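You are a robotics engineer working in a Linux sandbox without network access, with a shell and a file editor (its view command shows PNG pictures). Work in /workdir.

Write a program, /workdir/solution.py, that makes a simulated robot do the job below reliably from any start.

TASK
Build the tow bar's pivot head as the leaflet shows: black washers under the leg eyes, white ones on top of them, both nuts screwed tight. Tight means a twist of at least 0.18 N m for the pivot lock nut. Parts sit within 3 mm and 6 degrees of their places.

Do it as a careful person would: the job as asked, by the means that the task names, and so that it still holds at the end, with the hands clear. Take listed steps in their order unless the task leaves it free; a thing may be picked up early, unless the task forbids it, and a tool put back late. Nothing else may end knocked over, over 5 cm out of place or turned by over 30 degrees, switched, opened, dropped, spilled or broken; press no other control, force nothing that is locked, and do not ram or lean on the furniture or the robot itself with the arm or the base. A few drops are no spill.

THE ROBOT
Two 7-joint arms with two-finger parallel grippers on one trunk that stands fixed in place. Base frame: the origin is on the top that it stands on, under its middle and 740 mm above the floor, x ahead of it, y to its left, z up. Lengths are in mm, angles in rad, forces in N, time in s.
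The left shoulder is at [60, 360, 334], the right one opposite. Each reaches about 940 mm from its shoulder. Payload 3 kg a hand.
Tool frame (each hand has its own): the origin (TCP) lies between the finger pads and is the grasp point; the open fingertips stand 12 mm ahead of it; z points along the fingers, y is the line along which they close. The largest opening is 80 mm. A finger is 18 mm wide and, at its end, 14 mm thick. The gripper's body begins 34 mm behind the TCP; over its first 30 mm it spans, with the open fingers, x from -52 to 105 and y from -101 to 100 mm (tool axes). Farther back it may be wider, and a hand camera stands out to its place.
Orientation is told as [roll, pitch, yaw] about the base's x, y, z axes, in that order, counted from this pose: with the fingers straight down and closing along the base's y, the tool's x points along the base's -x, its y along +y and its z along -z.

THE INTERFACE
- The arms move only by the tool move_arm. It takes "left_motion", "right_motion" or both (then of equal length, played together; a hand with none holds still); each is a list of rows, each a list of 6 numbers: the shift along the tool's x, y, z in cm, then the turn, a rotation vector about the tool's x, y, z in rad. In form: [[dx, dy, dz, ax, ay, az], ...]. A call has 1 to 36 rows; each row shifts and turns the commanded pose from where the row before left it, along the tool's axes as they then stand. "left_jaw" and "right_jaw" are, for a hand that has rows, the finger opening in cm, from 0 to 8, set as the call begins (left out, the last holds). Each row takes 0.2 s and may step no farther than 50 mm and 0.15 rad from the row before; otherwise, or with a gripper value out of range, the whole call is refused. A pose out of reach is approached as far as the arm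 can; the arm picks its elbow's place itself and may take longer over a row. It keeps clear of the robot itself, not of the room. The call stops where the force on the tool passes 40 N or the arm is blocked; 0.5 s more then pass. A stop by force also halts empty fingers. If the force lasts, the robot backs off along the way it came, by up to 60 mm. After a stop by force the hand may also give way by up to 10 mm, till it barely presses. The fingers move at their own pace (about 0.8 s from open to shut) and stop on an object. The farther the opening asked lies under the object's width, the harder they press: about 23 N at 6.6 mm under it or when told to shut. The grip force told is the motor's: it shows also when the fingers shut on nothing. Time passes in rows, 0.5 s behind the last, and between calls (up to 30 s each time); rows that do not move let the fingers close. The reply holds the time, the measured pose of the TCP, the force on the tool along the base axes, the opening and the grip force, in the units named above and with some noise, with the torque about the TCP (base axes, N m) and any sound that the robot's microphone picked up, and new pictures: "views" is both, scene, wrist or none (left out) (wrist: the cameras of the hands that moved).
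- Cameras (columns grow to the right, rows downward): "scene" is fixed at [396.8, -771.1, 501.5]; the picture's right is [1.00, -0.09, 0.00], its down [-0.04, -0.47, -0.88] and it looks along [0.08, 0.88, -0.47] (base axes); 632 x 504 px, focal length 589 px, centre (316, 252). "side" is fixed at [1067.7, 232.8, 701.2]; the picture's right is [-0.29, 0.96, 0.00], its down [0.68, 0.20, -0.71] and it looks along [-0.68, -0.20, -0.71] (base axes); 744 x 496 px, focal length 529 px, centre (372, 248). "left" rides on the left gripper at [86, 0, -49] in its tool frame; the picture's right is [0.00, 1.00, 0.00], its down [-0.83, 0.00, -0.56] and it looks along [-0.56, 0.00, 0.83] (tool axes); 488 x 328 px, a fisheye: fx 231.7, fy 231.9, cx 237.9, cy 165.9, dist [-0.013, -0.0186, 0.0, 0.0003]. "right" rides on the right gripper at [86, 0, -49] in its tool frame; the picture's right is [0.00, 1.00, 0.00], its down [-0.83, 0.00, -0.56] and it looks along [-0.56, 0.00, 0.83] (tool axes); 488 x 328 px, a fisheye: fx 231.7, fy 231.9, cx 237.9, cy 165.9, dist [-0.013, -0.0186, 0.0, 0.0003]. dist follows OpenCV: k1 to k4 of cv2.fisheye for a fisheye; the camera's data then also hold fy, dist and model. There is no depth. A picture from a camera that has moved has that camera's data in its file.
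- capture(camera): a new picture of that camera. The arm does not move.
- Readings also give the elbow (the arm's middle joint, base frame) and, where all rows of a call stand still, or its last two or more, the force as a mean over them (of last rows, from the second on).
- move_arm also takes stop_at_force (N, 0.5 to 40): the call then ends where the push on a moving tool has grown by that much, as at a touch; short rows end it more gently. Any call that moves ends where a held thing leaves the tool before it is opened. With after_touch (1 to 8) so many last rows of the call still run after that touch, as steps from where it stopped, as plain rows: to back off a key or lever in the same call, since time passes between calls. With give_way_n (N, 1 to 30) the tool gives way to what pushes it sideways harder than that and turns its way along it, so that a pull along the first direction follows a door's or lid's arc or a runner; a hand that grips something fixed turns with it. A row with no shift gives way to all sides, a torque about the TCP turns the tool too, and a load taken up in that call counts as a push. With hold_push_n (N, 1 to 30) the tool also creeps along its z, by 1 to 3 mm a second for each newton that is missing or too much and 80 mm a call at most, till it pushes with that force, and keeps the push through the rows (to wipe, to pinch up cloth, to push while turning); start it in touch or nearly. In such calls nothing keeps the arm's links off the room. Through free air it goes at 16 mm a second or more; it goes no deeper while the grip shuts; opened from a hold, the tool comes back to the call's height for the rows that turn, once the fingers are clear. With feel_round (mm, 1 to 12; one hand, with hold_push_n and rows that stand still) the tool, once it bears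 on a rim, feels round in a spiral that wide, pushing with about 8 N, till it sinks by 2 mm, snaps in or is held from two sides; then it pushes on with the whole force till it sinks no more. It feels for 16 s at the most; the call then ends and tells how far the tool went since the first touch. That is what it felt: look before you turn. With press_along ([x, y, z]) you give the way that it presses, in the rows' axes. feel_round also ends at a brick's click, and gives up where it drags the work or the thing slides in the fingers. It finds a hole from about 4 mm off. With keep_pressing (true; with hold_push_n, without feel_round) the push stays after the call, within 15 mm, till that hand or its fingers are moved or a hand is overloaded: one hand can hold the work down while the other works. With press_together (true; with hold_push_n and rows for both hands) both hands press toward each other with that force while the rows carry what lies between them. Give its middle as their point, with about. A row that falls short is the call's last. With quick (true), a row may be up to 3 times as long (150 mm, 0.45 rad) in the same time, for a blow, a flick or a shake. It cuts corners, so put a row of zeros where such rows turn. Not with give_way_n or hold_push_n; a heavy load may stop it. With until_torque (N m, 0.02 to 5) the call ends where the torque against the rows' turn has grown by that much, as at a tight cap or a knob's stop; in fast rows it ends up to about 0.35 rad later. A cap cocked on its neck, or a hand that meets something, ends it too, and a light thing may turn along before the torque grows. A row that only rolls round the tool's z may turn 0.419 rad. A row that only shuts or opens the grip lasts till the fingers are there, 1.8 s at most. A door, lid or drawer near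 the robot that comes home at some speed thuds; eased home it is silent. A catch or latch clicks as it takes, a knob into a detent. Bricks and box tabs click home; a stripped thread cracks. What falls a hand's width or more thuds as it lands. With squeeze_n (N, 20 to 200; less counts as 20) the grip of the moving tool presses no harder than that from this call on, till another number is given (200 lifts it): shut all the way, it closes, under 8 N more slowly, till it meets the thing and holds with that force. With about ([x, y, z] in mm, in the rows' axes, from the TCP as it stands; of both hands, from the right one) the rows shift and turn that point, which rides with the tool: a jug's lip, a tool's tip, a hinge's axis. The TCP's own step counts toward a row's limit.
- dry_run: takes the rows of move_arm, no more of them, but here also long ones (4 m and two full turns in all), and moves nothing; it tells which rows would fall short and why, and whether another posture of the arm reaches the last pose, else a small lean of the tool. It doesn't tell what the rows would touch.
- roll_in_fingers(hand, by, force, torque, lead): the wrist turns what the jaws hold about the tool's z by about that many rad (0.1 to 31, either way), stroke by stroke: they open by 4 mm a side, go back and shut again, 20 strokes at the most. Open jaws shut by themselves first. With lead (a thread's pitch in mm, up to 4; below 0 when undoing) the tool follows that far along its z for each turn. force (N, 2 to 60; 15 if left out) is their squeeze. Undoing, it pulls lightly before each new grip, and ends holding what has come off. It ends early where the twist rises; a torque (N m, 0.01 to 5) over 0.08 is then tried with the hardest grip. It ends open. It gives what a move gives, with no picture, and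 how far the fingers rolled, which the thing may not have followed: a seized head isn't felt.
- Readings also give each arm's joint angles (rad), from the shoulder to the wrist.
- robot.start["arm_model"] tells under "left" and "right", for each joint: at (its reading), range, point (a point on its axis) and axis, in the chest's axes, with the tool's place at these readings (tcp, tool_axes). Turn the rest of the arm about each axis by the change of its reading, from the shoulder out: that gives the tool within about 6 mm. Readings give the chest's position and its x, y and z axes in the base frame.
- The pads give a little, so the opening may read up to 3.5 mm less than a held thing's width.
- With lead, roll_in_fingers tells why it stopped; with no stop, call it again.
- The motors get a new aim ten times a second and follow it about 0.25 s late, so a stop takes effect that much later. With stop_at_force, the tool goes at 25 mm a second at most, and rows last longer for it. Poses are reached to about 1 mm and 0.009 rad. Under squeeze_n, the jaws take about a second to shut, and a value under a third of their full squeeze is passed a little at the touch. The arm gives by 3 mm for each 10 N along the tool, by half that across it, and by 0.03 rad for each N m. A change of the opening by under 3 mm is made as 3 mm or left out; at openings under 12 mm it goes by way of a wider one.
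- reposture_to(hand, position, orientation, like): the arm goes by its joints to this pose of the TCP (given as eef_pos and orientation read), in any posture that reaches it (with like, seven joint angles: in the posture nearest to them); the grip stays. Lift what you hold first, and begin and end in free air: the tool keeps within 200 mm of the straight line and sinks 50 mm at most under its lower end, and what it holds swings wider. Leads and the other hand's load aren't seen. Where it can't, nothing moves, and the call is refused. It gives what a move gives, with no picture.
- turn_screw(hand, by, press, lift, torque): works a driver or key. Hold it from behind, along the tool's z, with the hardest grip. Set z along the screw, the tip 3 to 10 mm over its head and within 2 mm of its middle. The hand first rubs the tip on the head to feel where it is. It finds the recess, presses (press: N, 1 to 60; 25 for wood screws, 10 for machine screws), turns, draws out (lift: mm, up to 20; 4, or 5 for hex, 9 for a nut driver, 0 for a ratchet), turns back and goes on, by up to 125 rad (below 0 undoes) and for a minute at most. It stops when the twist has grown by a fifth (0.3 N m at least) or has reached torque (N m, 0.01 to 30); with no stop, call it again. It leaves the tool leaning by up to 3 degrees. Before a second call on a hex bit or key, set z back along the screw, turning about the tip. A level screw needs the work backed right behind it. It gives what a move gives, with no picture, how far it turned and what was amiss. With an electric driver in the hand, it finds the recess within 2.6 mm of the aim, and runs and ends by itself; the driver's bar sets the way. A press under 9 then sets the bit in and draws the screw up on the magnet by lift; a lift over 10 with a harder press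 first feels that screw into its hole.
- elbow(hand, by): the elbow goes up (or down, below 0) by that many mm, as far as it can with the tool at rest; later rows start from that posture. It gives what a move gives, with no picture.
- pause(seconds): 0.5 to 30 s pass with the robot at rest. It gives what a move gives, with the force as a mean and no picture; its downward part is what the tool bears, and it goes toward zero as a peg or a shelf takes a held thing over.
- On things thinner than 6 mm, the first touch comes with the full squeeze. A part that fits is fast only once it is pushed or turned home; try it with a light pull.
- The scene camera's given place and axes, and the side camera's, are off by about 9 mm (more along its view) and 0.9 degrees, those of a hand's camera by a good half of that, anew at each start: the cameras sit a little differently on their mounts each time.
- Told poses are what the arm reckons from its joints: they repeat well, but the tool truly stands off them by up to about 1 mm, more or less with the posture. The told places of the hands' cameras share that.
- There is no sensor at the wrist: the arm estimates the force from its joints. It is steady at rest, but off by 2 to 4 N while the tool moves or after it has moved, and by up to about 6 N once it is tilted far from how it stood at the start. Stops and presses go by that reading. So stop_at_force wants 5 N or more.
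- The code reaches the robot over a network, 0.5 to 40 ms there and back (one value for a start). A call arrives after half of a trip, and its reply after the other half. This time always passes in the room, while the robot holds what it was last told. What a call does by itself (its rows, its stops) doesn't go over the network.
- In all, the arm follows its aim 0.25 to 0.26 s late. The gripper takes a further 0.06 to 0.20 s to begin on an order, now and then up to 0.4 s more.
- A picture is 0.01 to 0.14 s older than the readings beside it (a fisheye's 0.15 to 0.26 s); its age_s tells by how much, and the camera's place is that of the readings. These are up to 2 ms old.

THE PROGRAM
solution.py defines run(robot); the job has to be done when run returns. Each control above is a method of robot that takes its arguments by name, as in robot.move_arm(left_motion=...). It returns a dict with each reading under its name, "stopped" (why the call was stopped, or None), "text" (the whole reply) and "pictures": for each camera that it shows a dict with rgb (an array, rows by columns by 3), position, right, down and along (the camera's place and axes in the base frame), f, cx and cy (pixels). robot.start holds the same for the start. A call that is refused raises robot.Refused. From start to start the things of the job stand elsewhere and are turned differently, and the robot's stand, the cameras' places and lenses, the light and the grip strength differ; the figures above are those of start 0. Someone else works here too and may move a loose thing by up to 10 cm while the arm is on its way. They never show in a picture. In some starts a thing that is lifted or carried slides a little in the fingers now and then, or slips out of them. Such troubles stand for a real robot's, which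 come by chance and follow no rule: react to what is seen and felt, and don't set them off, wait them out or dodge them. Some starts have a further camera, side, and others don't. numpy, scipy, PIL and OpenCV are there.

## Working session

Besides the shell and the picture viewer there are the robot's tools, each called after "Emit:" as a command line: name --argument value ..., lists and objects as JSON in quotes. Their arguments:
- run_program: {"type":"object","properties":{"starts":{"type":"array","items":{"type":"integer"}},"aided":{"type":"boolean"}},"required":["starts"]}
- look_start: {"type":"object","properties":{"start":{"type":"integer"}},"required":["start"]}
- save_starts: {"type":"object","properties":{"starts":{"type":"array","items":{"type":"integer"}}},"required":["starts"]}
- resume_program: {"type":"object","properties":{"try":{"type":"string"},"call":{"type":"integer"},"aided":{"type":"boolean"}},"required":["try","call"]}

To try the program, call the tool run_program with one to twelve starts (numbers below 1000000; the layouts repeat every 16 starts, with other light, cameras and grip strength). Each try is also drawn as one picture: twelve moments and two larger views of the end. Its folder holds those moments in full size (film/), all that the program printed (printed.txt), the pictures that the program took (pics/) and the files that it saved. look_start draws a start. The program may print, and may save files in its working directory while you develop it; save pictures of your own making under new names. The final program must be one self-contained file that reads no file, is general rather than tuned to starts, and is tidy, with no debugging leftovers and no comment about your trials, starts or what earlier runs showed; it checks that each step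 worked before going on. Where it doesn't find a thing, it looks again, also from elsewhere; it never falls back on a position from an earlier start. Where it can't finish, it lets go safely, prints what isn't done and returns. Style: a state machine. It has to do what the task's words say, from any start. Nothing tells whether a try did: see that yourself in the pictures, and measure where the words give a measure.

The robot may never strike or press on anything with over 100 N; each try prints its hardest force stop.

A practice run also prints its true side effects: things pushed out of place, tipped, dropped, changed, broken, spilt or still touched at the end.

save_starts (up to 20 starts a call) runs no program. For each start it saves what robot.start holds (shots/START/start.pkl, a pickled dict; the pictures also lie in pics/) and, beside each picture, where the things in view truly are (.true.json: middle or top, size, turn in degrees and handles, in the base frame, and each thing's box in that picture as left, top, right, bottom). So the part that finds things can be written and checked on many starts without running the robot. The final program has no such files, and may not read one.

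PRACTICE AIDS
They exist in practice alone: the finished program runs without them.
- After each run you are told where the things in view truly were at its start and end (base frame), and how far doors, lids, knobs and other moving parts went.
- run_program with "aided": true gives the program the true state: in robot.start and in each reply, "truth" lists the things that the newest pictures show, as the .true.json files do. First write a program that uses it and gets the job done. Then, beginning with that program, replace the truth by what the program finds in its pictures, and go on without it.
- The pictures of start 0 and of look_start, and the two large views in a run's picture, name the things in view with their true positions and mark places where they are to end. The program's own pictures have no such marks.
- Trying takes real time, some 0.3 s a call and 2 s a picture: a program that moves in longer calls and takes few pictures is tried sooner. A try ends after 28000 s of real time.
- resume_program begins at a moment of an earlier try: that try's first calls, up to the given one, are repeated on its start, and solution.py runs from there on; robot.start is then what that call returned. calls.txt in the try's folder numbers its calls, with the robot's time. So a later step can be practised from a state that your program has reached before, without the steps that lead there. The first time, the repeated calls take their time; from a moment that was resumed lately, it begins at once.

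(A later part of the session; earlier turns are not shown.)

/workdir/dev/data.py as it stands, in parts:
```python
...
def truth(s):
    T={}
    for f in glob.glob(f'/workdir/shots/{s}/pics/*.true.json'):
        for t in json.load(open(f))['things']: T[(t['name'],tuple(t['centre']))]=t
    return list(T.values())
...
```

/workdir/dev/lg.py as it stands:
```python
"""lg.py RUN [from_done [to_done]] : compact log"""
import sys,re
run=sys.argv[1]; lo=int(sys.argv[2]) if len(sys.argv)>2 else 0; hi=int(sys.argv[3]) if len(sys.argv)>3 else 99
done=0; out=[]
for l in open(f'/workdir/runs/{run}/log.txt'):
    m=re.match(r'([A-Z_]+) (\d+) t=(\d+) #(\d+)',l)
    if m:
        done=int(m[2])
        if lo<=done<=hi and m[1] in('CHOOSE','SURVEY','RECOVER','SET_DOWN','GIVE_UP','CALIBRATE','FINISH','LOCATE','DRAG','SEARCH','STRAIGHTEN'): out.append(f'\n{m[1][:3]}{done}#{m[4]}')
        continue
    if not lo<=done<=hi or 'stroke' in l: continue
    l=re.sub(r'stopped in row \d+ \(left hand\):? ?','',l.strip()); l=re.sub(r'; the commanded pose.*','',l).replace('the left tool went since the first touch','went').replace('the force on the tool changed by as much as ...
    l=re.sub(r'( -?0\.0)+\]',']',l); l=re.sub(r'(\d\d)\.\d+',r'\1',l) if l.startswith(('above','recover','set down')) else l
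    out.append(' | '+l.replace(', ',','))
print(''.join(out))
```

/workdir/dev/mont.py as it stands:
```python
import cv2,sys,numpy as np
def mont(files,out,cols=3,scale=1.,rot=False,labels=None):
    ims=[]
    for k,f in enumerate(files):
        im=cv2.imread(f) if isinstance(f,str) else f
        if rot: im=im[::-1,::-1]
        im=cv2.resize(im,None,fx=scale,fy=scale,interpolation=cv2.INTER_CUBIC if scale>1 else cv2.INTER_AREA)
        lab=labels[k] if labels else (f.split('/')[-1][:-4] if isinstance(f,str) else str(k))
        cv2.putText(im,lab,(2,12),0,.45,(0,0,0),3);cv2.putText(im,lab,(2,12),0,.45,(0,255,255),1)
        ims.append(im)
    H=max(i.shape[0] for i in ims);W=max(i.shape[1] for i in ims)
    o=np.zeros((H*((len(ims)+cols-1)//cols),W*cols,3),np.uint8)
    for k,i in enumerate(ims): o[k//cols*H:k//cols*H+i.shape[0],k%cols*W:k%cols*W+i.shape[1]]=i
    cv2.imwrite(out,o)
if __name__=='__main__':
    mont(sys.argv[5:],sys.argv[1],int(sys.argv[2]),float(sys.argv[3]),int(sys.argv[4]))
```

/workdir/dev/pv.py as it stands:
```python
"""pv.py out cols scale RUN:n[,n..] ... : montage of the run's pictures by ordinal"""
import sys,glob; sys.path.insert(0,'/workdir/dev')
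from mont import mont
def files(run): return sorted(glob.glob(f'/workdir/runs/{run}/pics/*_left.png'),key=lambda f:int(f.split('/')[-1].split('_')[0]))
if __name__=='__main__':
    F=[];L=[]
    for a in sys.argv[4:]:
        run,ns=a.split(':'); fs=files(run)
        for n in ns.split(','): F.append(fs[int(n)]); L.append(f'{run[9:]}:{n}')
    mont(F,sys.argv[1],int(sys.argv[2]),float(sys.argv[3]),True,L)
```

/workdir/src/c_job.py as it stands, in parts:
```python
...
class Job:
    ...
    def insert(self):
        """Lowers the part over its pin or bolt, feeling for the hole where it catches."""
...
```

Emit:
run_program --starts '[38,44,34,46,40,33]'

```text
start 38: the program ran to its end; ended at 769 s after 474 calls; force stops 1, the hardest at 40 N; side effects: none; picture: runs/028_start38/film.png
truly, at the start (base frame, mm): tow bar yoke middle [374.0, 8.0, 37.0], turned 48.0 degrees; pivot bushing middle [134.0, -148.0, 20.0], turned 45.0 degrees; black thrust washer middle [290.0, -283.0, 15.0], turned 45.0 degrees; leg eye middle [614.0, 110.0, 16.0], turned 45.0 degrees; white thrust washer middle [237.0, -230.0, 15.0], turned 45.0 degrees; pivot bolt washer middle [142.0, -276.0, 2.0], turned 73.0 degrees; pivot bushing middle [219.0, -64.0, 20.0], turned 45.0 degrees; black thrust washer middle [354.0, -219.0, 15.0], turned 45.0 degrees; leg eye middle [668.0, 164.0, 16.0], turned 45.0 degrees; white thrust washer middle [301.0, -166.0, 15.0], turned 45.0 degrees; pivot bolt washer middle [231.0, 68.0, 2.0], turned -83.0 degrees; leg bumper middle [177.0, -106.0, 18.0], turned 45.0 degrees; yoke top plate middle [569.0, 251.0, 17.0], turned 45.0 degrees; pivot lock nut middle [749.0, 176.0, 12.0], turned 45.0 degrees; pivot lock nut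 middle [696.0, 229.0, 12.0], turned 45.0 degrees; pivot leg tray middle [629.0, 191.0, 7.0], turned 45.0 degrees
truly, at the end (base frame, mm): tow bar yoke middle [374.0, 8.0, 37.0], turned 48.0 degrees; pivot bushing middle [393.0, -70.0, 28.0], turned 170.0 degrees; black thrust washer middle [392.0, -70.0, 14.0], turned 169.0 degrees; leg eye middle [411.0, -99.0, 27.0], turned 31.0 degrees; white thrust washer middle [455.0, -3.0, 41.0], turned -77.0 degrees; pivot bolt washer middle [142.0, -276.0, 2.0], turned 73.0 degrees; pivot bushing middle [454.0, -2.0, 28.0], turned -78.0 degrees; black thrust washer middle [454.0, -2.0, 14.0], turned -58.0 degrees; leg eye middle [485.0, -16.0, 27.0], turned 66.0 degrees; white thrust washer middle [393.0, -70.0, 41.0], turned -72.0 degrees; pivot bolt washer middle [455.0, -3.0, 53.0], turned 10.0 degrees; leg bumper middle [424.0, -37.0, 26.0], turned 78.0 degrees; yoke top plate middle [424.0, -36.0, 47.0], turned 49.0 degrees; pivot lock nut middle [749.0, 176.0, 12.0], turned 45.0 degrees; pivot lock nut middle [696.0, 229.0, 12.0], turned 45.0 degrees; pivot washer tray middle [254.0, -163.0, 7.0], turned 47.0 degrees
Stopped: could not get at the bolt washer. Not done: bolt washer, lock nut, lock nut

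start 44: the program ran to its end; ended at 890 s after 757 calls; force stops 0; side effects: none; picture: runs/028_start44/film.png
truly, at the start (base frame, mm): tow bar yoke middle [396.0, -1.0, 37.0], turned 61.0 degrees; pivot bushing middle [134.0, -148.0, 20.0], turned 45.0 degrees; black thrust washer middle [290.0, -283.0, 15.0], turned 45.0 degrees; leg eye middle [614.0, 110.0, 16.0], turned 45.0 degrees; white thrust washer middle [237.0, -230.0, 15.0], turned 45.0 degrees; pivot bolt washer middle [195.0, -379.0, 2.0], turned -44.0 degrees; pivot bushing middle [219.0, -64.0, 20.0], turned 45.0 degrees; black thrust washer middle [354.0, -219.0, 15.0], turned 45.0 degrees; leg eye middle [668.0, 164.0, 16.0], turned 45.0 degrees; white thrust washer middle [301.0, -166.0, 15.0], turned 45.0 degrees; pivot bolt washer middle [209.0, 39.0, 2.0], turned -80.0 degrees; leg bumper middle [177.0, -106.0, 18.0], turned 45.0 degrees; yoke top plate middle [569.0, 251.0, 17.0], turned 45.0 degrees; pivot lock nut middle [749.0, 176.0, 12.0], turned 45.0 degrees; pivot lock nut middle [696.0, 229.0, 12.0], turned 45.0 degrees; pivot leg tray middle [629.0, 191.0, 7.0], turned 45.0 degrees
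truly, at the end (base frame, mm): tow bar yoke middle [396.0, -1.0, 37.0], turned 61.0 degrees; pivot bushing middle [432.0, -73.0, 28.0], turned -176.0 degrees; black thrust washer middle [476.0, 7.0, 14.0], turned -46.0 degrees; leg eye middle [456.0, -98.0, 27.0], turned 44.0 degrees; white thrust washer middle [432.0, -74.0, 41.0], turned 166.0 degrees; pivot bolt washer middle [195.0, -379.0, 2.0], turned -44.0 degrees; pivot bushing middle [476.0, 7.0, 28.0], turned -65.0 degrees; black thrust washer middle [432.0, -73.0, 14.0], turned 167.0 degrees; leg eye middle [510.0, 0.0, 27.0], turned 79.0 degrees; white thrust washer middle [477.0, 7.0, 41.0], turned -62.0 degrees; pivot bolt washer middle [477.0, 7.0, 53.0], turned 16.0 degrees; leg bumper middle [455.0, -33.0, 26.0], turned 106.0 degrees; yoke top plate middle [455.0, -34.0, 47.0], turned 61.0 degrees; pivot lock nut middle [749.0, 176.0, 12.0], turned 45.0 degrees; pivot lock nut middle [696.0, 229.0, 12.0], turned 45.0 degrees; pivot washer tray middle [254.0, -184.0, 7.0], turned 45.0 degrees
Stopped: could not get at the bolt washer. Not done: bolt washer, lock nut, lock nut

start 34: the program ran to its end; ended at 580 s after 394 calls; force stops 0; side effects: none; picture: runs/028_start34/film.png
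truly, at the start (base frame, mm): tow bar yoke middle [411.0, 9.0, 37.0], turned 47.0 degrees; pivot bushing middle [149.0, -166.0, 20.0], turned 45.0 degrees; black thrust washer middle [305.0, -300.0, 15.0], turned 45.0 degrees; leg eye middle [614.0, 110.0, 16.0], turned 45.0 degrees; white thrust washer middle [252.0, -247.0, 15.0], turned 45.0 degrees; pivot bolt washer middle [380.0, -301.0, 10.0], turned -160.0 degrees; pivot bushing middle [234.0, -81.0, 20.0], turned 45.0 degrees; black thrust washer middle [369.0, -236.0, 15.0], turned 45.0 degrees; leg eye middle [668.0, 164.0, 16.0], turned 45.0 degrees; white thrust washer middle [316.0, -183.0, 15.0], turned 45.0 degrees; pivot bolt washer middle [465.0, -145.0, 2.0], turned -162.0 degrees; leg bumper middle [192.0, -123.0, 18.0], turned 45.0 degrees; yoke top plate middle [569.0, 251.0, 17.0], turned 45.0 degrees; pivot lock nut middle [749.0, 176.0, 12.0], turned 45.0 degrees; pivot lock nut middle [696.0, 229.0, 12.0], turned 45.0 degrees; pivot leg tray middle [629.0, 191.0, 7.0], turned 45.0 degrees
truly, at the end (base frame, mm): tow bar yoke middle [411.0, 9.0, 37.0], turned 47.0 degrees; pivot bushing middle [242.0, -64.0, 16.0], turned -3.0 degrees; black thrust washer middle [305.0, -300.0, 15.0], turned 45.0 degrees; leg eye middle [614.0, 110.0, 16.0], turned 45.0 degrees; white thrust washer middle [252.0, -247.0, 15.0], turned 45.0 degrees; pivot bolt washer middle [380.0, -301.0, 10.0], turned -161.0 degrees; pivot bushing middle [491.0, -3.0, 28.0], turned -89.0 degrees; black thrust washer middle [369.0, -236.0, 15.0], turned 45.0 degrees; leg eye middle [668.0, 164.0, 16.0], turned 45.0 degrees; white thrust washer middle [316.0, -183.0, 15.0], turned 45.0 degrees; pivot bolt washer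 middle [465.0, -145.0, 2.0], turned -162.0 degrees; leg bumper middle [460.0, -36.0, 26.0], turned 78.0 degrees; yoke top plate middle [569.0, 251.0, 17.0], turned 45.0 degrees; pivot lock nut middle [749.0, 176.0, 12.0], turned 45.0 degrees; pivot lock nut middle [696.0, 229.0, 12.0], turned 45.0 degrees; pivot washer tray middle [270.0, -201.0, 7.0], turned 45.0 degrees
Stopped: could not find the next part. Not done: bushing, black thrust washer, black thrust washer, leg eye, leg eye, white thrust washer, white thrust washer, top plate, bolt washer, bolt washer, lock nut, lock nut

start 46: the program ran to its end; ended at 1148 s after 801 calls; force stops 0; side effects: none; picture: runs/028_start46/film.png
truly, at the start (base frame, mm): tow bar yoke middle [396.0, 43.0, 37.0], turned 45.0 degrees; pivot bushing middle [134.0, -148.0, 20.0], turned 45.0 degrees; black thrust washer middle [290.0, -283.0, 15.0], turned 45.0 degrees; leg eye middle [614.0, 110.0, 16.0], turned 45.0 degrees; white thrust washer middle [237.0, -230.0, 15.0], turned 45.0 degrees; pivot bolt washer middle [71.0, -120.0, 2.0], turned -63.0 degrees; pivot bushing middle [219.0, -64.0, 20.0], turned 45.0 degrees; black thrust washer middle [354.0, -219.0, 15.0], turned 45.0 degrees; leg eye middle [668.0, 164.0, 16.0], turned 45.0 degrees; white thrust washer middle [301.0, -166.0, 15.0], turned 45.0 degrees; pivot bolt washer middle [453.0, -149.0, 2.0], turned -83.0 degrees; leg bumper middle [177.0, -106.0, 18.0], turned 45.0 degrees; yoke top plate middle [569.0, 251.0, 17.0], turned 45.0 degrees; pivot lock nut middle [749.0, 176.0, 12.0], turned 45.0 degrees; pivot lock nut middle [696.0, 229.0, 12.0], turned 45.0 degrees; pivot leg tray middle [629.0, 191.0, 7.0], turned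 45.0 degrees
truly, at the end (base frame, mm): tow bar yoke middle [395.0, 44.0, 37.0], turned 45.0 degrees; pivot bushing middle [410.0, -35.0, 27.0], turned -153.0 degrees; black thrust washer middle [410.0, -36.0, 14.0], turned -77.0 degrees; leg eye middle [426.0, -67.0, 27.0], turned 27.0 degrees; white thrust washer middle [410.0, -36.0, 41.0], turned -96.0 degrees; pivot bolt washer middle [410.0, -35.0, 52.0], turned -152.0 degrees; pivot bushing middle [475.0, 29.0, 27.0], turned -89.0 degrees; black thrust washer middle [475.0, 29.0, 14.0], turned -76.0 degrees; leg eye middle [505.0, 12.0, 27.0], turned 61.0 degrees; white thrust washer middle [475.0, 29.0, 41.0], turned -94.0 degrees; pivot bolt washer middle [475.0, 28.0, 52.0], turned -130.0 degrees; leg bumper middle [442.0, -3.0, 26.0], turned 90.0 degrees; yoke top plate middle [442.0, -3.0, 47.0], turned 44.0 degrees; pivot lock nut middle [475.0, 29.0, 62.0], turned 172.0 degrees; pivot lock nut middle [410.0, -36.0, 62.0], turned 173.0 degrees; pivot leg tray middle [629.0, 191.0, 7.0], turned 45.0 degrees
The pivot head is built and both nuts are tight.

start 40: the program ran to its end; ended at 342 s after 240 calls; force stops 0; side effects: none; picture: runs/028_start40/film.png
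truly, at the start (base frame, mm): tow bar yoke middle [389.0, 14.0, 37.0], turned 48.0 degrees; pivot bushing middle [135.0, -142.0, 20.0], turned 45.0 degrees; black thrust washer middle [290.0, -278.0, 15.0], turned 45.0 degrees; leg eye middle [614.0, 110.0, 16.0], turned 45.0 degrees; white thrust washer middle [237.0, -224.0, 15.0], turned 45.0 degrees; pivot bolt washer middle [47.0, -156.0, 2.0], turned -36.0 degrees; pivot bushing middle [221.0, -58.0, 20.0], turned 45.0 degrees; black thrust washer middle [354.0, -214.0, 15.0], turned 45.0 degrees; leg eye middle [668.0, 164.0, 16.0], turned 45.0 degrees; white thrust washer middle [301.0, -161.0, 15.0], turned 45.0 degrees; pivot bolt washer middle [235.0, 86.0, 2.0], turned 166.0 degrees; leg bumper middle [178.0, -100.0, 18.0], turned 45.0 degrees; yoke top plate middle [569.0, 251.0, 17.0], turned 45.0 degrees; pivot lock nut middle [749.0, 176.0, 12.0], turned 45.0 degrees; pivot lock nut middle [696.0, 229.0, 12.0], turned 45.0 degrees; pivot leg tray middle [629.0, 191.0, 7.0], turned 45.0 degrees
truly, at the end (base frame, mm): tow bar yoke middle [389.0, 14.0, 37.0], turned 48.0 degrees; pivot bushing middle [135.0, -142.0, 20.0], turned 45.0 degrees; black thrust washer middle [290.0, -278.0, 15.0], turned 45.0 degrees; leg eye middle [614.0, 110.0, 16.0], turned 45.0 degrees; white thrust washer middle [237.0, -224.0, 15.0], turned 45.0 degrees; pivot bolt washer middle [47.0, -156.0, 2.0], turned -36.0 degrees; pivot bushing middle [221.0, -58.0, 20.0], turned 45.0 degrees; black thrust washer middle [354.0, -214.0, 15.0], turned 45.0 degrees; leg eye middle [668.0, 164.0, 16.0], turned 45.0 degrees; white thrust washer middle [301.0, -161.0, 15.0], turned 45.0 degrees; pivot bolt washer middle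 [235.0, 86.0, 2.0], turned 166.0 degrees; leg bumper middle [503.0, -79.0, 13.0], turned 109.0 degrees; yoke top plate middle [569.0, 251.0, 17.0], turned 45.0 degrees; pivot lock nut middle [749.0, 176.0, 12.0], turned 45.0 degrees; pivot lock nut middle [696.0, 229.0, 12.0], turned 45.0 degrees; pivot leg tray middle [629.0, 191.0, 7.0], turned 45.0 degrees
Stopped: could not find the next part. Not done: red bumper, bushing, bushing, black thrust washer, black thrust washer, leg eye, leg eye, white thrust washer, white thrust washer, top plate, bolt washer, bolt washer, lock nut, lock nut

start 33: the program ran to its end; ended at 1049 s after 774 calls; force stops 0; side effects: none; picture: runs/028_start33/film.png
truly, at the start (base frame, mm): tow bar yoke middle [392.0, 6.0, 37.0], turned 42.0 degrees; pivot bushing middle [113.0, -125.0, 20.0], turned 42.0 degrees; black thrust washer middle [263.0, -266.0, 15.0], turned 42.0 degrees; leg eye middle [614.0, 110.0, 16.0], turned 45.0 degrees; white thrust washer middle [212.0, -211.0, 15.0], turned 42.0 degrees; pivot bolt washer middle [90.0, -173.0, 10.0], turned -5.0 degrees; pivot bushing middle [202.0, -44.0, 20.0], turned 42.0 degrees; black thrust washer middle [329.0, -205.0, 15.0], turned 42.0 degrees; leg eye middle [668.0, 164.0, 16.0], turned 45.0 degrees; white thrust washer middle [279.0, -150.0, 15.0], turned 42.0 degrees; pivot bolt washer middle [492.0, -138.0, 2.0], turned -130.0 degrees; leg bumper middle [158.0, -84.0, 18.0], turned 42.0 degrees; yoke top plate middle [569.0, 251.0, 17.0], turned 45.0 degrees; pivot lock nut middle [749.0, 176.0, 12.0], turned 45.0 degrees; pivot lock nut middle [696.0, 229.0, 12.0], turned 45.0 degrees; brown bullet plug middle [546.0, 443.0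, 7.0], turned -135.0 degrees
truly, at the end (base frame, mm): tow bar yoke middle [391.0, 6.0, 37.0], turned 41.0 degrees; pivot bushing middle [399.0, -74.0, 28.0], turned -36.0 degrees; black thrust washer middle [399.0, -74.0, 14.0], turned -91.0 degrees; leg eye middle [407.0, -108.0, 27.0], turned 14.0 degrees; white thrust washer middle [469.0, -14.0, 41.0], turned -65.0 degrees; pivot bolt washer middle [90.0, -173.0, 10.0], turned -5.0 degrees; pivot bushing middle [468.0, -14.0, 28.0], turned -92.0 degrees; black thrust washer middle [468.0, -14.0, 14.0], turned -67.0 degrees; leg eye middle [497.0, -32.0, 27.0], turned 58.0 degrees; white thrust washer middle [399.0, -75.0, 41.0], turned -95.0 degrees; pivot bolt washer middle [469.0, -14.0, 53.0], turned -61.0 degrees; leg bumper middle [434.0, -44.0, 26.0], turned 68.0 degrees; yoke top plate middle [434.0, -44.0, 47.0], turned 41.0 degrees; pivot lock nut middle [749.0, 176.0, 12.0], turned 45.0 degrees; pivot lock nut middle [696.0, 229.0, 12.0], turned 45.0 degrees; pivot leg tray middle [629.0, 191.0, 7.0], turned 45.0 degrees
Stopped: a leg stands askew; could not find the next part. Not done: bolt washer, lock nut, lock nut
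```

```bash
cd /workdir && python3 dev/lg.py 028_start40 | cut -c1-1500 | head -30; echo; echo ======; python3 dev/lg.py 028_start34 2 2 | cut -c1-1800 | head -12
```

```text
SUR0#2
CAL0#22 | calibrated [433.4 -34.2 47.8] [439.0 -29.2 -0.0 48.2 0.0 0.0 4.6 -1.1 -0.7 -0.5 0.4 -0.2] 0.91 3 3 [147.0 112.0 78.0] | leaflet [287.7 198.8] [-0.7 0.7] 210.00
CHO0#34 | red bumper [(0.33,178,-100),(0.33,179,-99),(0.15,180,-99)] | flat [177.8 -99.6 5.0] 1.31 pic18 | above [178 -99 35] -0.00 0 moved [0.1] 0.89 pic19 | down [0.6 0.4] False [0.5 0.9 0.7] | gripped 21.00 40.80 [-0.5 -0.5 -31.4 -0.1 -0.1 -0.1] | !! 47 move_arm the held thing left the tool
SET0#47
REC0#47 | recover [440 -29 113] 0.00 the held thing left the tool | yoke [0.0 0.1 0.1] 0.81 pic22 | seated [-0.1 0.2 0.3 0.0 0.3 -0.1] 0.15 False | caught? [-0.5 1.2 22.4 0.0 1.2 -0.7] 0.21 | yoke [0.1 -0.2 -0.1] 0.80 pic24 | seated [0.1 0.1 0.2] 0.17 False | caught? [-0.3 0.6 20.2 0.0 -2.9 0.1] 0.18 | yoke [-0.1 -0.2] 0.89 pic26 | seated [-0.4 0.5 -0.1 0.0 -0.2 0.2] 0.14 False | caught? [-0.0 0.3 19.6 0.0 1.0 1.5] 0.16
SEA0#63 | looked about pic28
CHO0#68 | red bumper [(0.2,501,-80),(0.11,504,-79)] | flat [502.5 -77.8 -1.5] 0.93 pic30 | flat [504.9 -77.7 5.8] 0.63 pic32 | flat [501.5 -78.9 6.9] 0.62 pic34
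CHO0#80 | red bumper []
SUR0#80
CHO0#100 | red bumper [(0.16,507,-83),(0.13,499,-71),(0.09,497,-97)] | flat [506.2 -81.4 2.3] 0.65 pic46 | flat [504.0 -75.4 0.3] 0.83 pic48 | flat [503.4 -81.8 0.5] 0.68 pic50
CHO0#112 | red bumper []
SUR0#112
CHO0#132 | red bumper [(0.31,507,-81),(0.13,501,-70),(0.08,502,-79)] | flat [505.2 -81.7 0.2] 0.68 pic62 | flat [503.4 -75.7 -0.3] 0.81 pic64 | flat [503.5 -81.0 0.4] 0.76 pic66
CHO0#144 | red bumper [(0.05,485,-52)] | nothing there 0.02 pic67
CHO0#146 | red bumper []
SUR0#146
CHO0#166 | red bumper [(0.19,500,-74),(0.09,508,-87),(0.06,515,-57)] | flat [505.1 -77.1 5.6] 0.66 pic79 | flat [503.2 -75.2 -0.5] 0.81 pic81 | flat [503.1 -81.7] 0.80 pic83
CHO0#178 | red bumper []
SUR0#178
CHO0#198 | red bumper [(0.21,499,-72),(0.19,506,-83),(0.12,506,-63)] | flat [502.9 -76.9 -1.3] 0.62 pic95 | flat [501.7 -76.0 -2.1] 0.84 pic97 | flat [502.7 -81.2 0.4] 0.71 pic99
CHO0#210 | red bumper []
SUR0#210
CHO0#230 | red bumper [(0.22,506,-83),(0.11,500,-71),(0.09,498,-96)] | flat [505.7 -82.7 0.9] 0.72 pic111 | flat [501.5 -76.4 -2.7] 0.82 pic113
CHO0#238 | red bumper []
SUR0#238
GIV0#238

======

CHO2#89 | bushing [(0.72,150,-166),(0.42,150,-166),(0.41,150,-165)] | flat [150.5 -165.1 4.2] 1.77 pic30 | above [150 -165 37] -165 0 moved [-0.0] 0.92 pic31 | down [0.0 -0.3 0.8] False [-0.2 0.6 1.0] | gripped 23.10 38.50 [0.0 -0.2 -34.3 164.9 0.1 -0.1] | !! 105 move_arm the held thing left the tool
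SET2#105
REC2#105 | recover [279 -121 118] 0.00 the held thing left the tool
SEA2#107 | looked about pic34
CHO2#112 | bushing [(0.17,242,-59),(0.11,243,-67),(0.07,161,-142)] | flat [241.2 -65.7 0.5] 0.59 pic36
CHO2#116 | bushing [(0.07,161,-142),(0.05,307,-144),(0.05,599,351)]
SUR2#116
CHO2#136 | bushing [(0.1,251,-70),(0.09,269,-61),(0.08,591,146)] | flat [243.9 -68.0 9.4] 0.58 pic48
CHO2#140 | bushing [(0.08,591,146),(0.05,370,-198),(0.05,248,-47)] | nothing there 0.00 pic49
CHO2#143 | bushing [(0.05,370,-198),(0.05,248,-47),(0.05,353,-185)] | nothing there 0.00 pic50
CHO2#146 | bushing [(0.05,248,-47),(0.04,598,349)] | flat [242.2 -67.9 3.4] 0.78 pic52 | flat [247.5 -68.8 -0.9] 0.51 pic54
```

View /workdir/runs/028_start40/film.png

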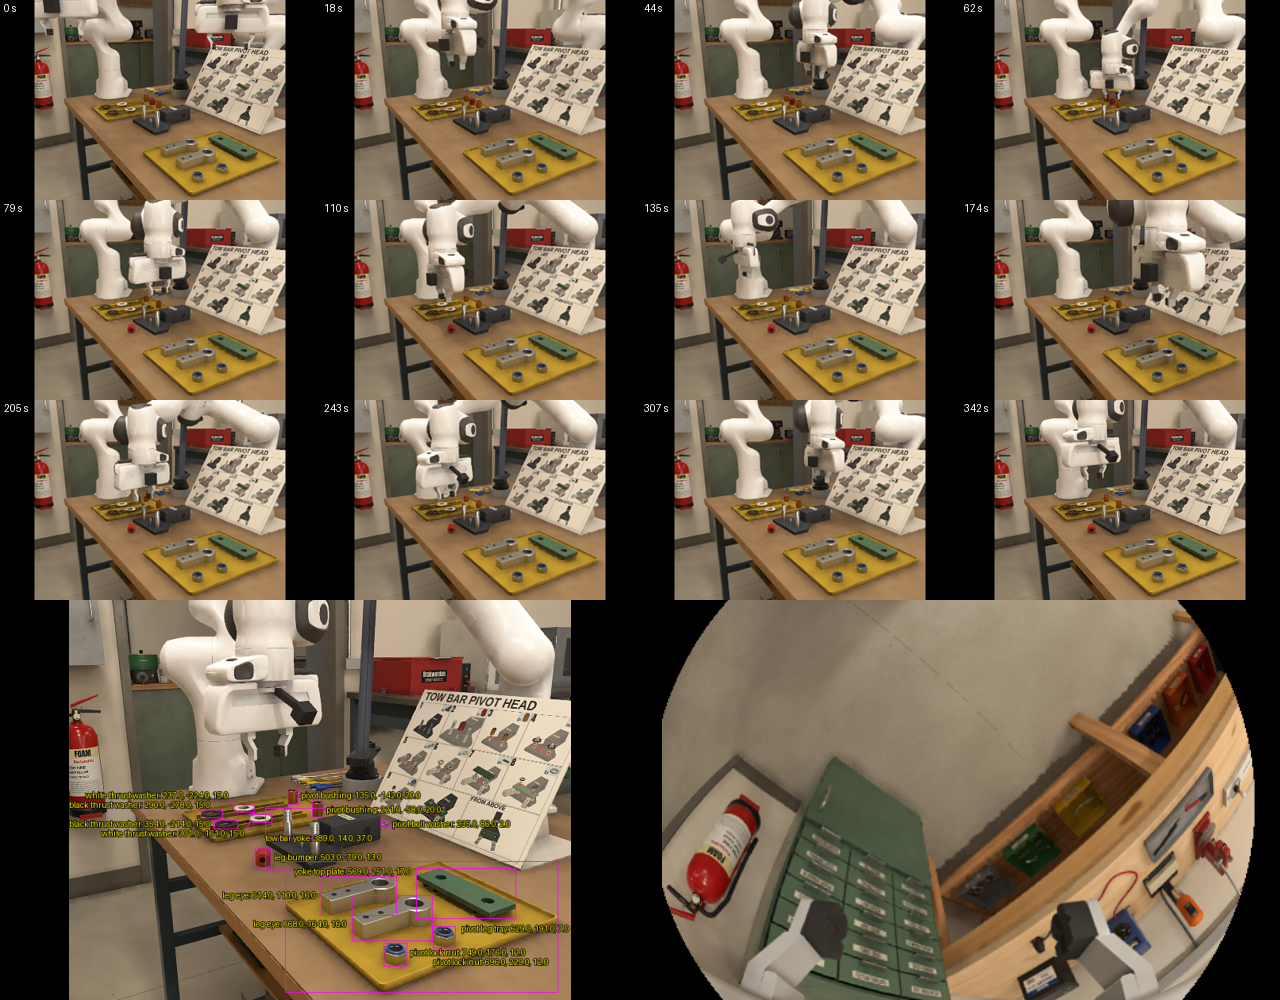

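```bash
cd /workdir && sed -n 38,52p runs/028_start40/calls.txt | cut -c1-220; echo; sed -n 97,108p runs/028_start34/calls.txt | cut -c1-220; grep -h "left the tool" runs/028*/log.txt | grep '!!'; for r in runs/028*; do echo $r; grep -h gripped $r/log.txt | head -4; done
```

```text
38 57.3 s move_arm
39 57.5 s dry_run
40 59.2 s move_arm
41 60.3 s move_arm
42 62.0 s move_arm
43 64.5 s move_arm
44 66.2 s move_arm
45 67.5 s move_arm
46 67.6 s dry_run
47 71.1 s move_arm
48 73.1 s move_arm
49 74.5 s move_arm
50 74.5 s dry_run
51 75.8 s move_arm
52 75.8 s dry_run

97 140.3 s move_arm
98 141.2 s move_arm
99 142.1 s move_arm
100 143.8 s move_arm
101 146.3 s move_arm
102 148.2 s move_arm
103 149.6 s move_arm
104 149.6 s dry_run
105 153.3 s move_arm
106 155.3 s move_arm
107 157.1 s move_arm
108 157.8 s move_arm
  !! 105 move_arm stopped in row 17 (left hand): the held thing left the tool; the commanded pose is now the measured one
  !! 92 move_arm stopped in row 4 (left hand): the held thing left the tool; the commanded pose is now the measured one
  !! 47 move_arm stopped in row 16 (left hand): the held thing left the tool; the commanded pose is now the measured one
runs/028_start33
  gripped 21.40 42.00 [0.0 0.4 -31.7 -14.9 0.2 0.2]
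  gripped 22.80 41.80 [0.4 -0.3 -34.2 -0.1 -0.1 -0.0]
  gripped 23.10 42.00 [0.5 0.1 -34.6 -135.1 0.1 -0.4]
  gripped 44.20 19.40 [-0.1 0.4 -8.6 30.4 -0.1 0.4]
runs/028_start34
  gripped 21.40 38.90 [-0.1 -0.5 -31.4 -14.7 0.1 0.1]
  gripped 22.80 38.90 [0.2 -0.5 -33.6 -0.1 -0.1 -0.1]
  gripped 23.10 38.50 [0.0 -0.2 -34.3 164.9 0.1 -0.1]
runs/028_start38
  gripped 22.20 32.10 [0.6 -0.2 -31.1 -15.3 -0.1 0.0]
  gripped 22.60 31.50 [0.9 0.5 -33.8 0.3 0.3 -0.3]
  gripped 23.40 32.20 [-0.4 -0.3 -33.1 135.0 0.1 0.1]
  gripped 23.40 32.20 [0.2 -0.4 -33.3 75.2 -0.2 -0.1]
runs/028_start40
  gripped 21.00 40.80 [-0.5 -0.5 -31.4 -0.1 -0.1 -0.1]
runs/028_start44
  gripped 22.20 26.70 [-0.1 -0.1 -32.3 0.0 0.0 0.1]
  gripped 22.80 26.20 [0.6 0.4 -32.9 -0.1 0.0 -0.1]
  gripped 22.80 26.10 [-0.3 0.1 -33.6 90.3 -0.2 0.4]
  gripped 43.80 17.60 [-0.6 0.8 -9.5 30.5 0.1 0.5]
runs/028_start46
  gripped 21.40 34.70 [0.5 0.3 -32.7 -0.1 0.1 -0.1]
  gripped 22.80 34.60 [0.3 0.6 -33.7 0.2 0.3 -0.1]
  gripped 23.10 33.90 [-0.7 -0.4 -33.9 105.3 0.0 0.5]
  gripped 45.10 18.40 [0.8 0.0 -8.4 15.6 0.6 -0.4]
```

```bash
cd /workdir && grep -n "tips=" tmp/src_v1/a_vision.py | cut -c1-160; grep -n -A8 "def set_jaws" tmp/src_v1/b_arm.py; grep -n "step=\|pace" tmp/src_v1/c_job.py | head -30; grep -h gripped runs/019_start19/log.txt | head -4; python3 dev/lg.py 028_start38 2 2 | cut -c1-1200
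```

```text
148:BUMPER = Kind("red bumper", "red", 28, radius=15, level=4, width=26, tips=19,
151:BUSHING = Kind("bushing", "orange", 31, radius=14, level=4, width=24, tips=21,
156:LEG = Kind("leg eye", "grey", 23, radius=23, period=360, level=4, width=25, tips=12, grip=-34,
161:PLATE = Kind("top plate", "green", 8, radius=65, period=180, level=13, width=50, tips=0.5,
168:NUT = Kind("lock nut", "blue", 16, radius=11, level=4, width=24, tips=5,
153:    def set_jaws(self, opening):
154-        if not self.play([STILL] * 4, left_jaw=opening / 10):
155-            self.take_stock()
156-
157-    def feel_for_hole(self, radius):
158-        down = -UP @ self.aimed_axes @ FINGERS_DOWN
159-        self.play([STILL] * 3, hold_push_n=8, feel_round=radius, press_along=down.tolist())
160-        self.take_stock()
161-
151:        return bool(way) and self.arm.move(*way, look=look, step=40 if self.held is None else 25, **jaws)
343:        across = np.linspace(kind.width / 2 + 3, opening / 2 + 15, 8)
344:        prints = grid(np.linspace(-10, 10, 9), np.append(across, -across), [0])
371:        if arm.home_in(pose.back(24)) and not arm.lower(17, pose.axes[:, 2], step=3):
372:            arm.lower(10 if on_ground else 7, pose.axes[:, 2], step=1)
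388:        arm.move(arm.pose.back(15), step=5)
420:        if step.entry < BOLT_TOP and arm.move(clear, step=8):
421:            arm.lower(BOLT_TOP - step.entry - 3, step=4)
423:            arm.move(clear, step=8)
431:            for reach, pace in ((6, 1), (80, 2)):
432:                if arm.pose.p[2] > bottom + 0.3 and arm.lower(min(reach, arm.pose.p[2] - bottom), step=pace):
437:        arm.move(arm.pose.at(clear.p[2]), step=5)
479:        self.arm.move(self.arm.pose.at(max(self.arm.pose.p[2], BOLT_TOP) + 25), step=10)
515:        points = grid(spaced(-radius, radius, 4), spaced(-radius, radius, 4), [0])
547:        self.arm.move(self.arm.pose.back(40), step=10)
  gripped 22.10 24.80 [0.6 -0.2 -32.6 -0.2 -0.1 0.2]
  gripped 23.00 25.50 [0.3 0.4 -33.1 0.0 0.1 0.2]
  gripped 23.50 25.10 [0.7 -0.3 -33.7 165.2 -0.1 -0.4]
  gripped 44.80 25.10 [0.7 0.3 -12.8 -134.7 0.1 -0.5]

CHO2#80 | bushing [(0.61,135,-149),(0.42,136,-148),(0.41,136,-149)] | flat [135.5 -148.1 4.2] 1.82 pic30 | above [135 -148 37] -135 0 moved [-0.1 -0.2] 0.88 pic31 | down [0.2 -0.4 -0.4] False [0.2 0.0 0.4] | gripped 23.40 32.20 [-0.4 -0.3 -33.1 135.0 0.1 0.1] | !! 92 move_arm the held thing left the tool
SET2#92
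REC2#92 | recover [135 -148 51] 0.00 the held thing left the tool
SEA2#94 | looked about pic33
CHO2#99 | bushing [(0.74,135,-150),(0.62,137,-149),(0.06,149,-126)] | flat [136.2 -148.4 4.0] 1.85 pic35 | above [136 -148 37] -75 0 moved [-0.2 -0.2] 0.95 pic36 | down [0.3 0.2 -0.3] False [0.7 0.8 -0.3] | gripped 23.40 32.20 [0.2 -0.4 -33.3 75.2 -0.2 -0.1] | in hand [0.6 -1.3 -33.2 0.0 -1.2] moved [0.4 -1.3 0.1 0.0 -1.2 0.1] 0.68 | yoke [0.4 0.7 0.4] 0.82 pic37 | lowered 11.97 False [-0.3 0.4 4.8] [0.2 -0.6] | yoke [-0.2 -0.5 -0.4] 0.85 pic39 | seated [0.3 -0.4 0.1 0.0 -0.1 -0.8] 0.86 True
```

```bash
cd /workdir && python3 dev/lg.py 028_start38 11 11 | cut -c1-900 | head -14; echo =====; python3 dev/lg.py 028_start44 11 11 | cut -c1-900 | head -14; echo =====;  python3 dev/lg.py 028_start33 5 11 | cut -c1-1500 | head -16
```

```text
CHO11#361 | bolt washer [(0.66,143,-277),(0.54,143,-277),(0.47,143,-277)] | flat [142.4 -276.0 -0.2] 1.83 pic89 | leaning [142.4 -276.1 -0.3 0.0 -1.2 -0.6] 1.83
DRA11#366 | lanes [(5,75),(0,85),(95,85),(100,85),(-15,95),(-10,95),(105,95),(110,95),(-25,105),(-20,105),(115,105),(120,115),(-30,115),(125,125),(-35,125),(130,135),(-40,135),(135,145),(-45,145),(140,155),(-50,155),(145,165),(-55,165)] | touch [142.1 -228.8 18.4] 5.00 -35 4 [-7.4 84.7] [1.1 0.3 0.7] [0.5 -0.4 0.1] | shut [0.5 0.2 2.3] [0.2 3.3 9.3] 18.30 | !! 378 move_arm the force on the tool passed its limit at 40 N (the readings are from after the stop) | pulled [-1.4 30.3 6.0] [0.1 -0.1 -0.2]
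SEA11#379 | looked about pic91
CHO11#384 | bolt washer [(0.77,143,-276),(0.42,143,-275),(0.3,757,175)] | flat [142.9 -275.5 0.4] 1.79 pic93 | leaning [143.0 -275.5 0.6 0.0 -0.2] 1.79
DRA11#388 | lanes [(25,65),(50,65),(55,65),(10,75),(15,75),(20,75),(80,75),(95,85),(100,85),(-10,85),(-15,95),(105,95),(110,95),(-25,105),(-20,105),(115,105),(120,115),(-30,115),(125,125),(-35,125),(130,135),(135,135),(-40,135),(-45,145),(140,155),(-50,155),(145,165),(-55,165)] | touch [142.4 -228.7 18.4] 5.00 -35 4 [-7.4 84.7] [0.3 0.5 3.4] [0.3 -0.2 1.0]
SEA11#396 | looked about pic95
CHO11#401 | bolt washer [(0.64,143,-276),(0.55,143,-275),(0.3,757,175)] | flat [142.2 -276.4 -0.8] 1.80 pic97 | leaning [142.2 -276.4 -0.8 0.0 -0.1 1.1] 1.82
DRA11#406 | lanes [(25,65),(50,65),(55,65),(10,75),(15,75),(20,75),(80,75),(95,85),(100,85),(-10,85),(-15,95),(105,95),(110,95),(-25,105),(-20,105),(115,105),(120,115),(-30,115),(125,125),(-35,125),(130,135),(135,135),(-40,135),(-45,145),(140,155),(-50,155),(145,165),(-55,165)] | touch [142.4 -228.6 18.4] 5.00 -35 4 [-7.4 84.7] [-0.1 0.6 3.8] [-0.1 -0.6 -0.5]
SEA11#416 | looked about pic99
CHO11#421 | bolt washer [(0.68,143,-276),(0.48,144,-275),(0.3,757,175)] | flat [142.6 -275.7 -0.2] 1.83 pic101 | leaning [142.4 -275.9 -0.5 0.0 -0.3 -0.1] 1.83
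DRA11#426 | lanes [(25,65),(50,65),(55,65),(10,75),(15,75),(20,75),(80,75),(0,85),(95,85),(100,85),(-10,85),(-15,95),(105,95),(110,95),(-25,105),(-20,105),(115,105),(120,115),(-30,115),(125,125),(130,125),(-35,125),(135,135),(-40,135),(-45,145),(140,155),(-50,155),(145,165),(-55,165)] | touch [142.5 -228.4 18.4] 5.00 -35 4 [-7.4 84.7] [0.1 -0.2 3.9] [-1.4 -0.8 0.7]
SEA11#439 | looked about pic103
CHO11#444 | bolt washer [(0.65,143,-276),(0.61,143,-275),(0.3,757,175)] | flat [142.5 -275.7 -0.1] 1.83 pic105 | leaning [142.4 -275.8 -0.3 0.0 -0.6 -0.7] 1.83
=====

CHO11#358 | bolt washer [(0.59,196,-379),(0.5,196,-378),(0.47,196,-378)] | nothing there 0.84 pic85
CHO11#457 | bolt washer [(0.35,704,226),(0.34,758,192),(0.31,761,172)] | flat [696.2 223.9 4.5] 0.72 pic87 | leaning [696.6 225.8 10.4 0.0 0.4 -13.4] 0.70 | flat [698.1 231.2 12.7] 0.73 pic89 | leaning [691.5 229.8 18.0 0.0 11.4 15.2] 0.79 | flat [684.7 227.6 -8.5] 0.70 pic91 | leaning [699.6 228.9 15.0 0.0 4.2 -5.4] 0.80
CHO11#469 | bolt washer [(0.34,758,192),(0.31,761,172),(0.27,756,175)] | flat [746.3 176.6 9.7] 0.62 pic93 | leaning [746.2 177.2 9.3 0.0 14.5 -5.2] 0.73 | flat [747.7 170.4 3.0] 0.75 pic95 | leaning [750.9 177.7 15.0 0.0 -0.0 7.7] 0.76 | flat [750.6 178.8 13.0] 0.76 pic97 | leaning [750.4 176.4 13.1 0.0 -15.2 0.8] 0.80
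CHO11#481 | bolt washer [(0.08,714,154),(0.07,237,-236),(0.07,714,120)]
SUR11#481
CHO11#501 | bolt washer [(0.71,197,-379),(0.67,197,-379),(0.33,706,232)] | flat [195.9 -378.4 -0.5] 1.71 pic109 | leaning [195.7 -378.3 -0.7 0.0 -1.6 0.3] 1.70
DRA11#508 | lanes [(0,45),(5,45),(-30,45),(-25,45),(-20,45),(-15,45),(-10,45),(-5,45),(-45,55),(35,55),(-40,55),(-35,55),(-50,55),(45,65),(-65,65),(-60,65),(-55,65),(95,155)]
CHO11#542 | bolt washer [(0.33,706,232),(0.2,764,168),(0.19,709,227)] | flat [686.0 228.8 -7.0] 0.68 pic111 | leaning [694.2 228.9 9.2 0.0 -3.4 -14.3] 0.80 | flat [697.6 227.2 12.4] 0.60 pic113 | leaning [696.6 227.0 10.9 0.0 -3.3 15.1] 0.76 | flat [695.8 242.3 -9.3] 0.65 pic115 | leaning [695.7 234.2 9.6 0.0 13.3 11.0] 0.68
CHO11#554 | bolt washer [(0.27,756,179),(0.2,764,168),(0.16,764,178)] | flat [754.1 183.5 -6.4] 0.66 pic117 | leaning [749.1 174.3 16.7 0.0 -11.5 -10.5] 0.76
CHO11#558 | bolt washer [(0.04,473,30),(0.04,318,53),(0.03,316,1)] | nothing there 0.01 pic118
CHO11#560 | bolt washer [(0.04,318,53),(0.03,316,1)] | nothing there 0.02 pic119
CHO11#562 | bolt washer [(0.03,316,1)] | nothing there 0.01 pic120
CHO11#564 | bolt washer []
=====

CHO5#176 | leg eye [(0.83,644,189),(0.83,644,189),(0.76,589,134)] | flat [643.1 189.5 3.4 44.6] 1.71 pic48 | above [666 164 30] -45 0 moved [0.3 -0.1 0.0 0.4] 0.68 pic49 | down [0.2] False [-0.7 0.4 -1.1] | gripped 25.70 41.80 [-34.4 -0.6 -26.3 90.9 -0.1 0.3] | in hand [-34.1 0.3 -26.5 91.0 1.2 0.1] moved [0.2 0.3 -0.1 1.0 1.2 -0.2] 0.70 | yoke [0.7 -0.4] 0.77 pic50 | lowered 15.57 False [0.1 -1.3 -1.4] [0.5 -0.2] | yoke [-0.5 0.2] 0.90 pic52 | leg [-1.5 0.5 0.9 -1.0 1.7 6.1] 1.18 | seated [-1.6 0.4 0.8 -1.0 1.5 6.1] 1.19 True
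CHO6#201 | leg eye [(0.76,589,134),(0.63,590,134),(0.62,590,137)] | flat [589.2 135.3 4.5 45.2] 1.71 pic54 | above [612 111 30] -44 0 moved [-0.0 0.3] 0.61 pic55 | down [0.6 -0.2] False [-0.2 -0.8 -2.1] | gripped 25.70 41.60 [-34.9 -0.5 -26.3 90.3 -0.3 0.3] | in hand [-34.8 -0.6 -25.7 90.1 -0.2 0.2] moved [0.1 -0.6 0.7 0.1 -0.2 -0.1] 0.73 | yoke [0.2 0.3 0.2] 0.72 pic56 | lowered 41.47 True [0.2 -0.7 -3.6] [-0.6] | felt 15.97 [-3.6 2.6] [-1.2 0.2 5.8] | lowered 15.97 False [-1.2 0.2 5.8] [-3.6 2.6] | yoke [-1.7 0.3 -1.1] 0.68 pic58 | leg [-0.6 1.6 0.1 1.3 5.1 2.5] 1.18 | seated [-0.6 1.8 0.1 1.3 5.0 2.5] 1.16 True
CHO7#228 | white thrust washer [(0.99,212,-211),(0.99,278,-150),(0.98,279,-150)] | flat [211.9 -210.0 13.0] 1.84 pic60 | leaning [211.9 -210.0 12.9 0.0 -0.2 -0.4] 1.85 | above [211 -210 23] -30 0 moved [-0.3 0.2] 0.80 pic61 | down [0.2 -0.2 -0.1] False [0.5 -0.5 0.2] | gripped 43.90 20.20 [-0.3 0.1 -10.1 30.0 0.1] | in hand [0.3 -0.9 -10.1 0.0 1.2 0.6] moved [0.6 -0.9 0.0 0.0 1.2 0.6] 0.48 | yoke [-0.8 -0.3 -0.7] 0.86 pic62 | lowered 40.94 True [-0.2 -0.7 0.1] [0.3 -0.2] | pressed -0.80 [0.7 -0.5 0.4] | yoke [0.4 -0.0 0.5] 0.83 pic64 | leg [-1.7 0.7 -0.0 -0.2 1.6 4.1] 0.89 | seated [0.8 -0.3 1.6 0.0 -0.1 2.6] 1.28 True
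CHO8#255 | white thrust washer [(0.99,278,-150),(0.98,279,-150),(0.94,279,-150)] | flat [278.3 -149.2 13.7] 1.95 pic66 | leaning [278.3 -149.2 13.7 0.0 -0.3 -0.1] 1.94 | above [278 -149 23] -195 0 moved [0.0 0.3] 0.83 pic67 | down [-0.4 -0.1 0.3] False [0.7 0.4 0.1] | gripped 44.90 20.10 [-0.5 -0.2 -10.4 -165.2 -0.1] | in hand [-0.5 0.8 -10.2 0.0 -2.5 -1.3] moved [0.0 0.8 0.2 0.0 -2.5 -1.3] 0.60 | yoke [0.4 0.5 0.4] 0.60 pic68 | lowered 40.54 True [-1.1 -0.5 0.2] [-0.2] | pressed 2.00 [1.2 -1.3 1.0] | pressed -1.00 [0.1 3.7 11.6] | yoke [-0.2 -0.5 -0.3] 0.66 pic70 | leg [0.1 1.3 -0.8 -10.4 1.0 2.1] 1.04
STR8#288 | yoke [-0.2] 0.61 pic72 | leg [-0.4 1.1 0.7 -9.1 3.2 0.2] 0.99
STR8#293 | yoke [0.2 0.2] 0.79 pic74 | leg [0.6 0.8 1.3 -9.7 3.4 1.6] 1.06
STR8#298 | yoke [-0.0 0.1 0.1] 0.69 pic76 | leg [0.2 1.3 0.6 -10.1 2.5 2.1] 1.03
STR8#303 | yoke [0.0 -0.1] 0.64 pic78 | leg [0.0 1.5 -0.4 -10.2 1.2 1.8] 1.00 | seated [-0.2 -1.3 0.9 0.0 1.8 -0.1] 1.48 True
CHO9#308 | top plate [(0.56,569,251),(0.1,569,252),(0.05,501,253)] | SHORT [-5.6 3.0 -2.0] 0.02 {} | flat [569.2 251.6 12.8 45.1] 1.52 pic81 | above [569 251 26] 45 0 moved [-0.3 -0.1 0.0 -0.2] 0.76 pic82 | down [-0.6 0.3 0.2] False [0.5 -0.3 -0.8] | gripped 49.80 42.50 [0.3 -0.5 -13.4 -0.2 -0.3] | in hand [0.6 0.6 -13.6 -0.1 -0.2] moved [0.3 0.6 -0.2 -0.1 -0.2] 0.97 | yoke [0.6 0.4] 0.78 pic83 | lowered 42.87 True [-0.8 1.0 -2.0] [-0.4 0.3] | yoke [-0.5 -0.5 -0.1] 0.71 pic85 | seated [0.7 1.4 -0.7 0.0 -0.7 0.8] 1.33 True
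CHO10#333 | bolt washer [(0.71,491,-137),(0.59,492,-138),(0.46,492,-138)] | flat [491.4 -137.4 -0.1] 1.49 pic87 | leaning [491.5 -137.3 -0.2 0.0 0.3] 1.51 | above [491 -137 9.5] -210 0 moved [-0.2] 0.89 pic88 | down [-1.1 -0.7 2.8] True [1.5 -1.0 -0.6] | gripped 28.40 19.70 [-0.6 -1.3 -12.4 -149.9 0.0 0.4] | in hand [-0.6 -1.0 -12.4 0.0 0.3 -0.2] moved [-0.1 -1.0 -0.1 0.0 0.3 -0.6] 0.83 | yoke [-0.7 -0.1 -0.4] 0.76 pic89 | lowered 50.86 False [-1.9 0.8 3.2] [0.1 0.6] | yoke [-0.1 -0.3 0.4] 0.80 pic91 | leg [-0.8 0.4 -0.4 -1.2 0.6 3.1] 0.62 | seated [-0.1 0.7 -0.7 0.0 -1.0 0.1] 1.06 True
CHO11#361 | bolt washer [(0.43,761,172),(0.33,757,194),(0.3,756,177)] | flat [745.6 175.4 10.6] 0.63 pic93 | leaning [748.8 177.6 14.0 0.0 -16.6 -2.4] 0.79 | flat [751.0 167.8 -8.2] 0.68 pic95 | leaning [748.8 177.1 11.7 0.0 -12.7 -10.5] 0.61
CHO11#369 | bolt washer [(0.33,757,194),(0.25,705,228),(0.18,688,224)] | nothing there 0.01 pic96
CHO11#371 | bolt washer [(0.25,705,228),(0.18,688,224),(0.17,689,227)] | flat [695.1 227.1 10.7] 0.62 pic98 | leaning [695.8 226.3 9.4 0.0 -4.6 -11.2] 0.71 | flat [698.2 230.9 10.8] 0.65 pic100 | leaning [694.5 230.3 13.7 0.0 -12.9 -5.2] 0.85 | flat [693.1 229.6 12.5] 0.66 pic102 | leaning [694.4 229.8 12.7 0.0 2.9 -13.6] 0.81
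CHO11#383 | bolt washer [(0.07,87,-179),(0.07,655,95),(0.06,713,154)]
SUR11#383
```

```bash
cd /workdir && python3 dev/pv.py tmp/a.png 3 0.9 028_start38:88,89,90 028_start44:85,108,109; python3 - <<'E'
import sys; sys.path.insert(0,'dev')
from data import truth
for l in (6,12,10):
    for t in truth(l):
        if 'tray' in t['name'] or 'bolt washer' in t['name']: print(l,{k:v for k,v in t.items() if k!='box'})
E
```

```text
6 {'name': 'pivot bolt washer', 'centre': [142.0, -276.0, 2.0], 'size': [30.0, 30.0, 3.0], 'yaw': 73.0, 'tilt': 0, 'foot_top_z': [0.0, 3.0]}
6 {'name': 'pivot bolt washer', 'centre': [231.0, 68.0, 2.0], 'size': [30.0, 30.0, 3.0], 'yaw': -83.0, 'tilt': 0, 'foot_top_z': [0.0, 3.0]}
12 {'name': 'pivot bolt washer', 'centre': [195.0, -379.0, 2.0], 'size': [30.0, 30.0, 3.0], 'yaw': -44.0, 'tilt': 0, 'foot_top_z': [0.0, 3.0]}
12 {'name': 'pivot bolt washer', 'centre': [209.0, 39.0, 2.0], 'size': [30.0, 30.0, 3.0], 'yaw': -80.0, 'tilt': 0, 'foot_top_z': [0.0, 3.0]}
10 {'name': 'pivot bolt washer', 'centre': [216.0, -352.0, 6.0], 'size': [30.0, 30.0, 3.0], 'yaw': -171.0, 'tilt': 0, 'foot_top_z': [4.0, 7.0]}
10 {'name': 'pivot bolt washer', 'centre': [207.0, 34.0, 2.0], 'size': [30.0, 30.0, 3.0], 'yaw': -114.0, 'tilt': 0, 'foot_top_z': [0.0, 3.0]}
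10 {'name': 'pivot leg tray', 'centre': [594.0, 156.0, 7.0], 'size': [230.0, 290.0, 13.0], 'yaw': 45.0, 'tilt': 0, 'foot_top_z': [0.0, 13.0]}
```

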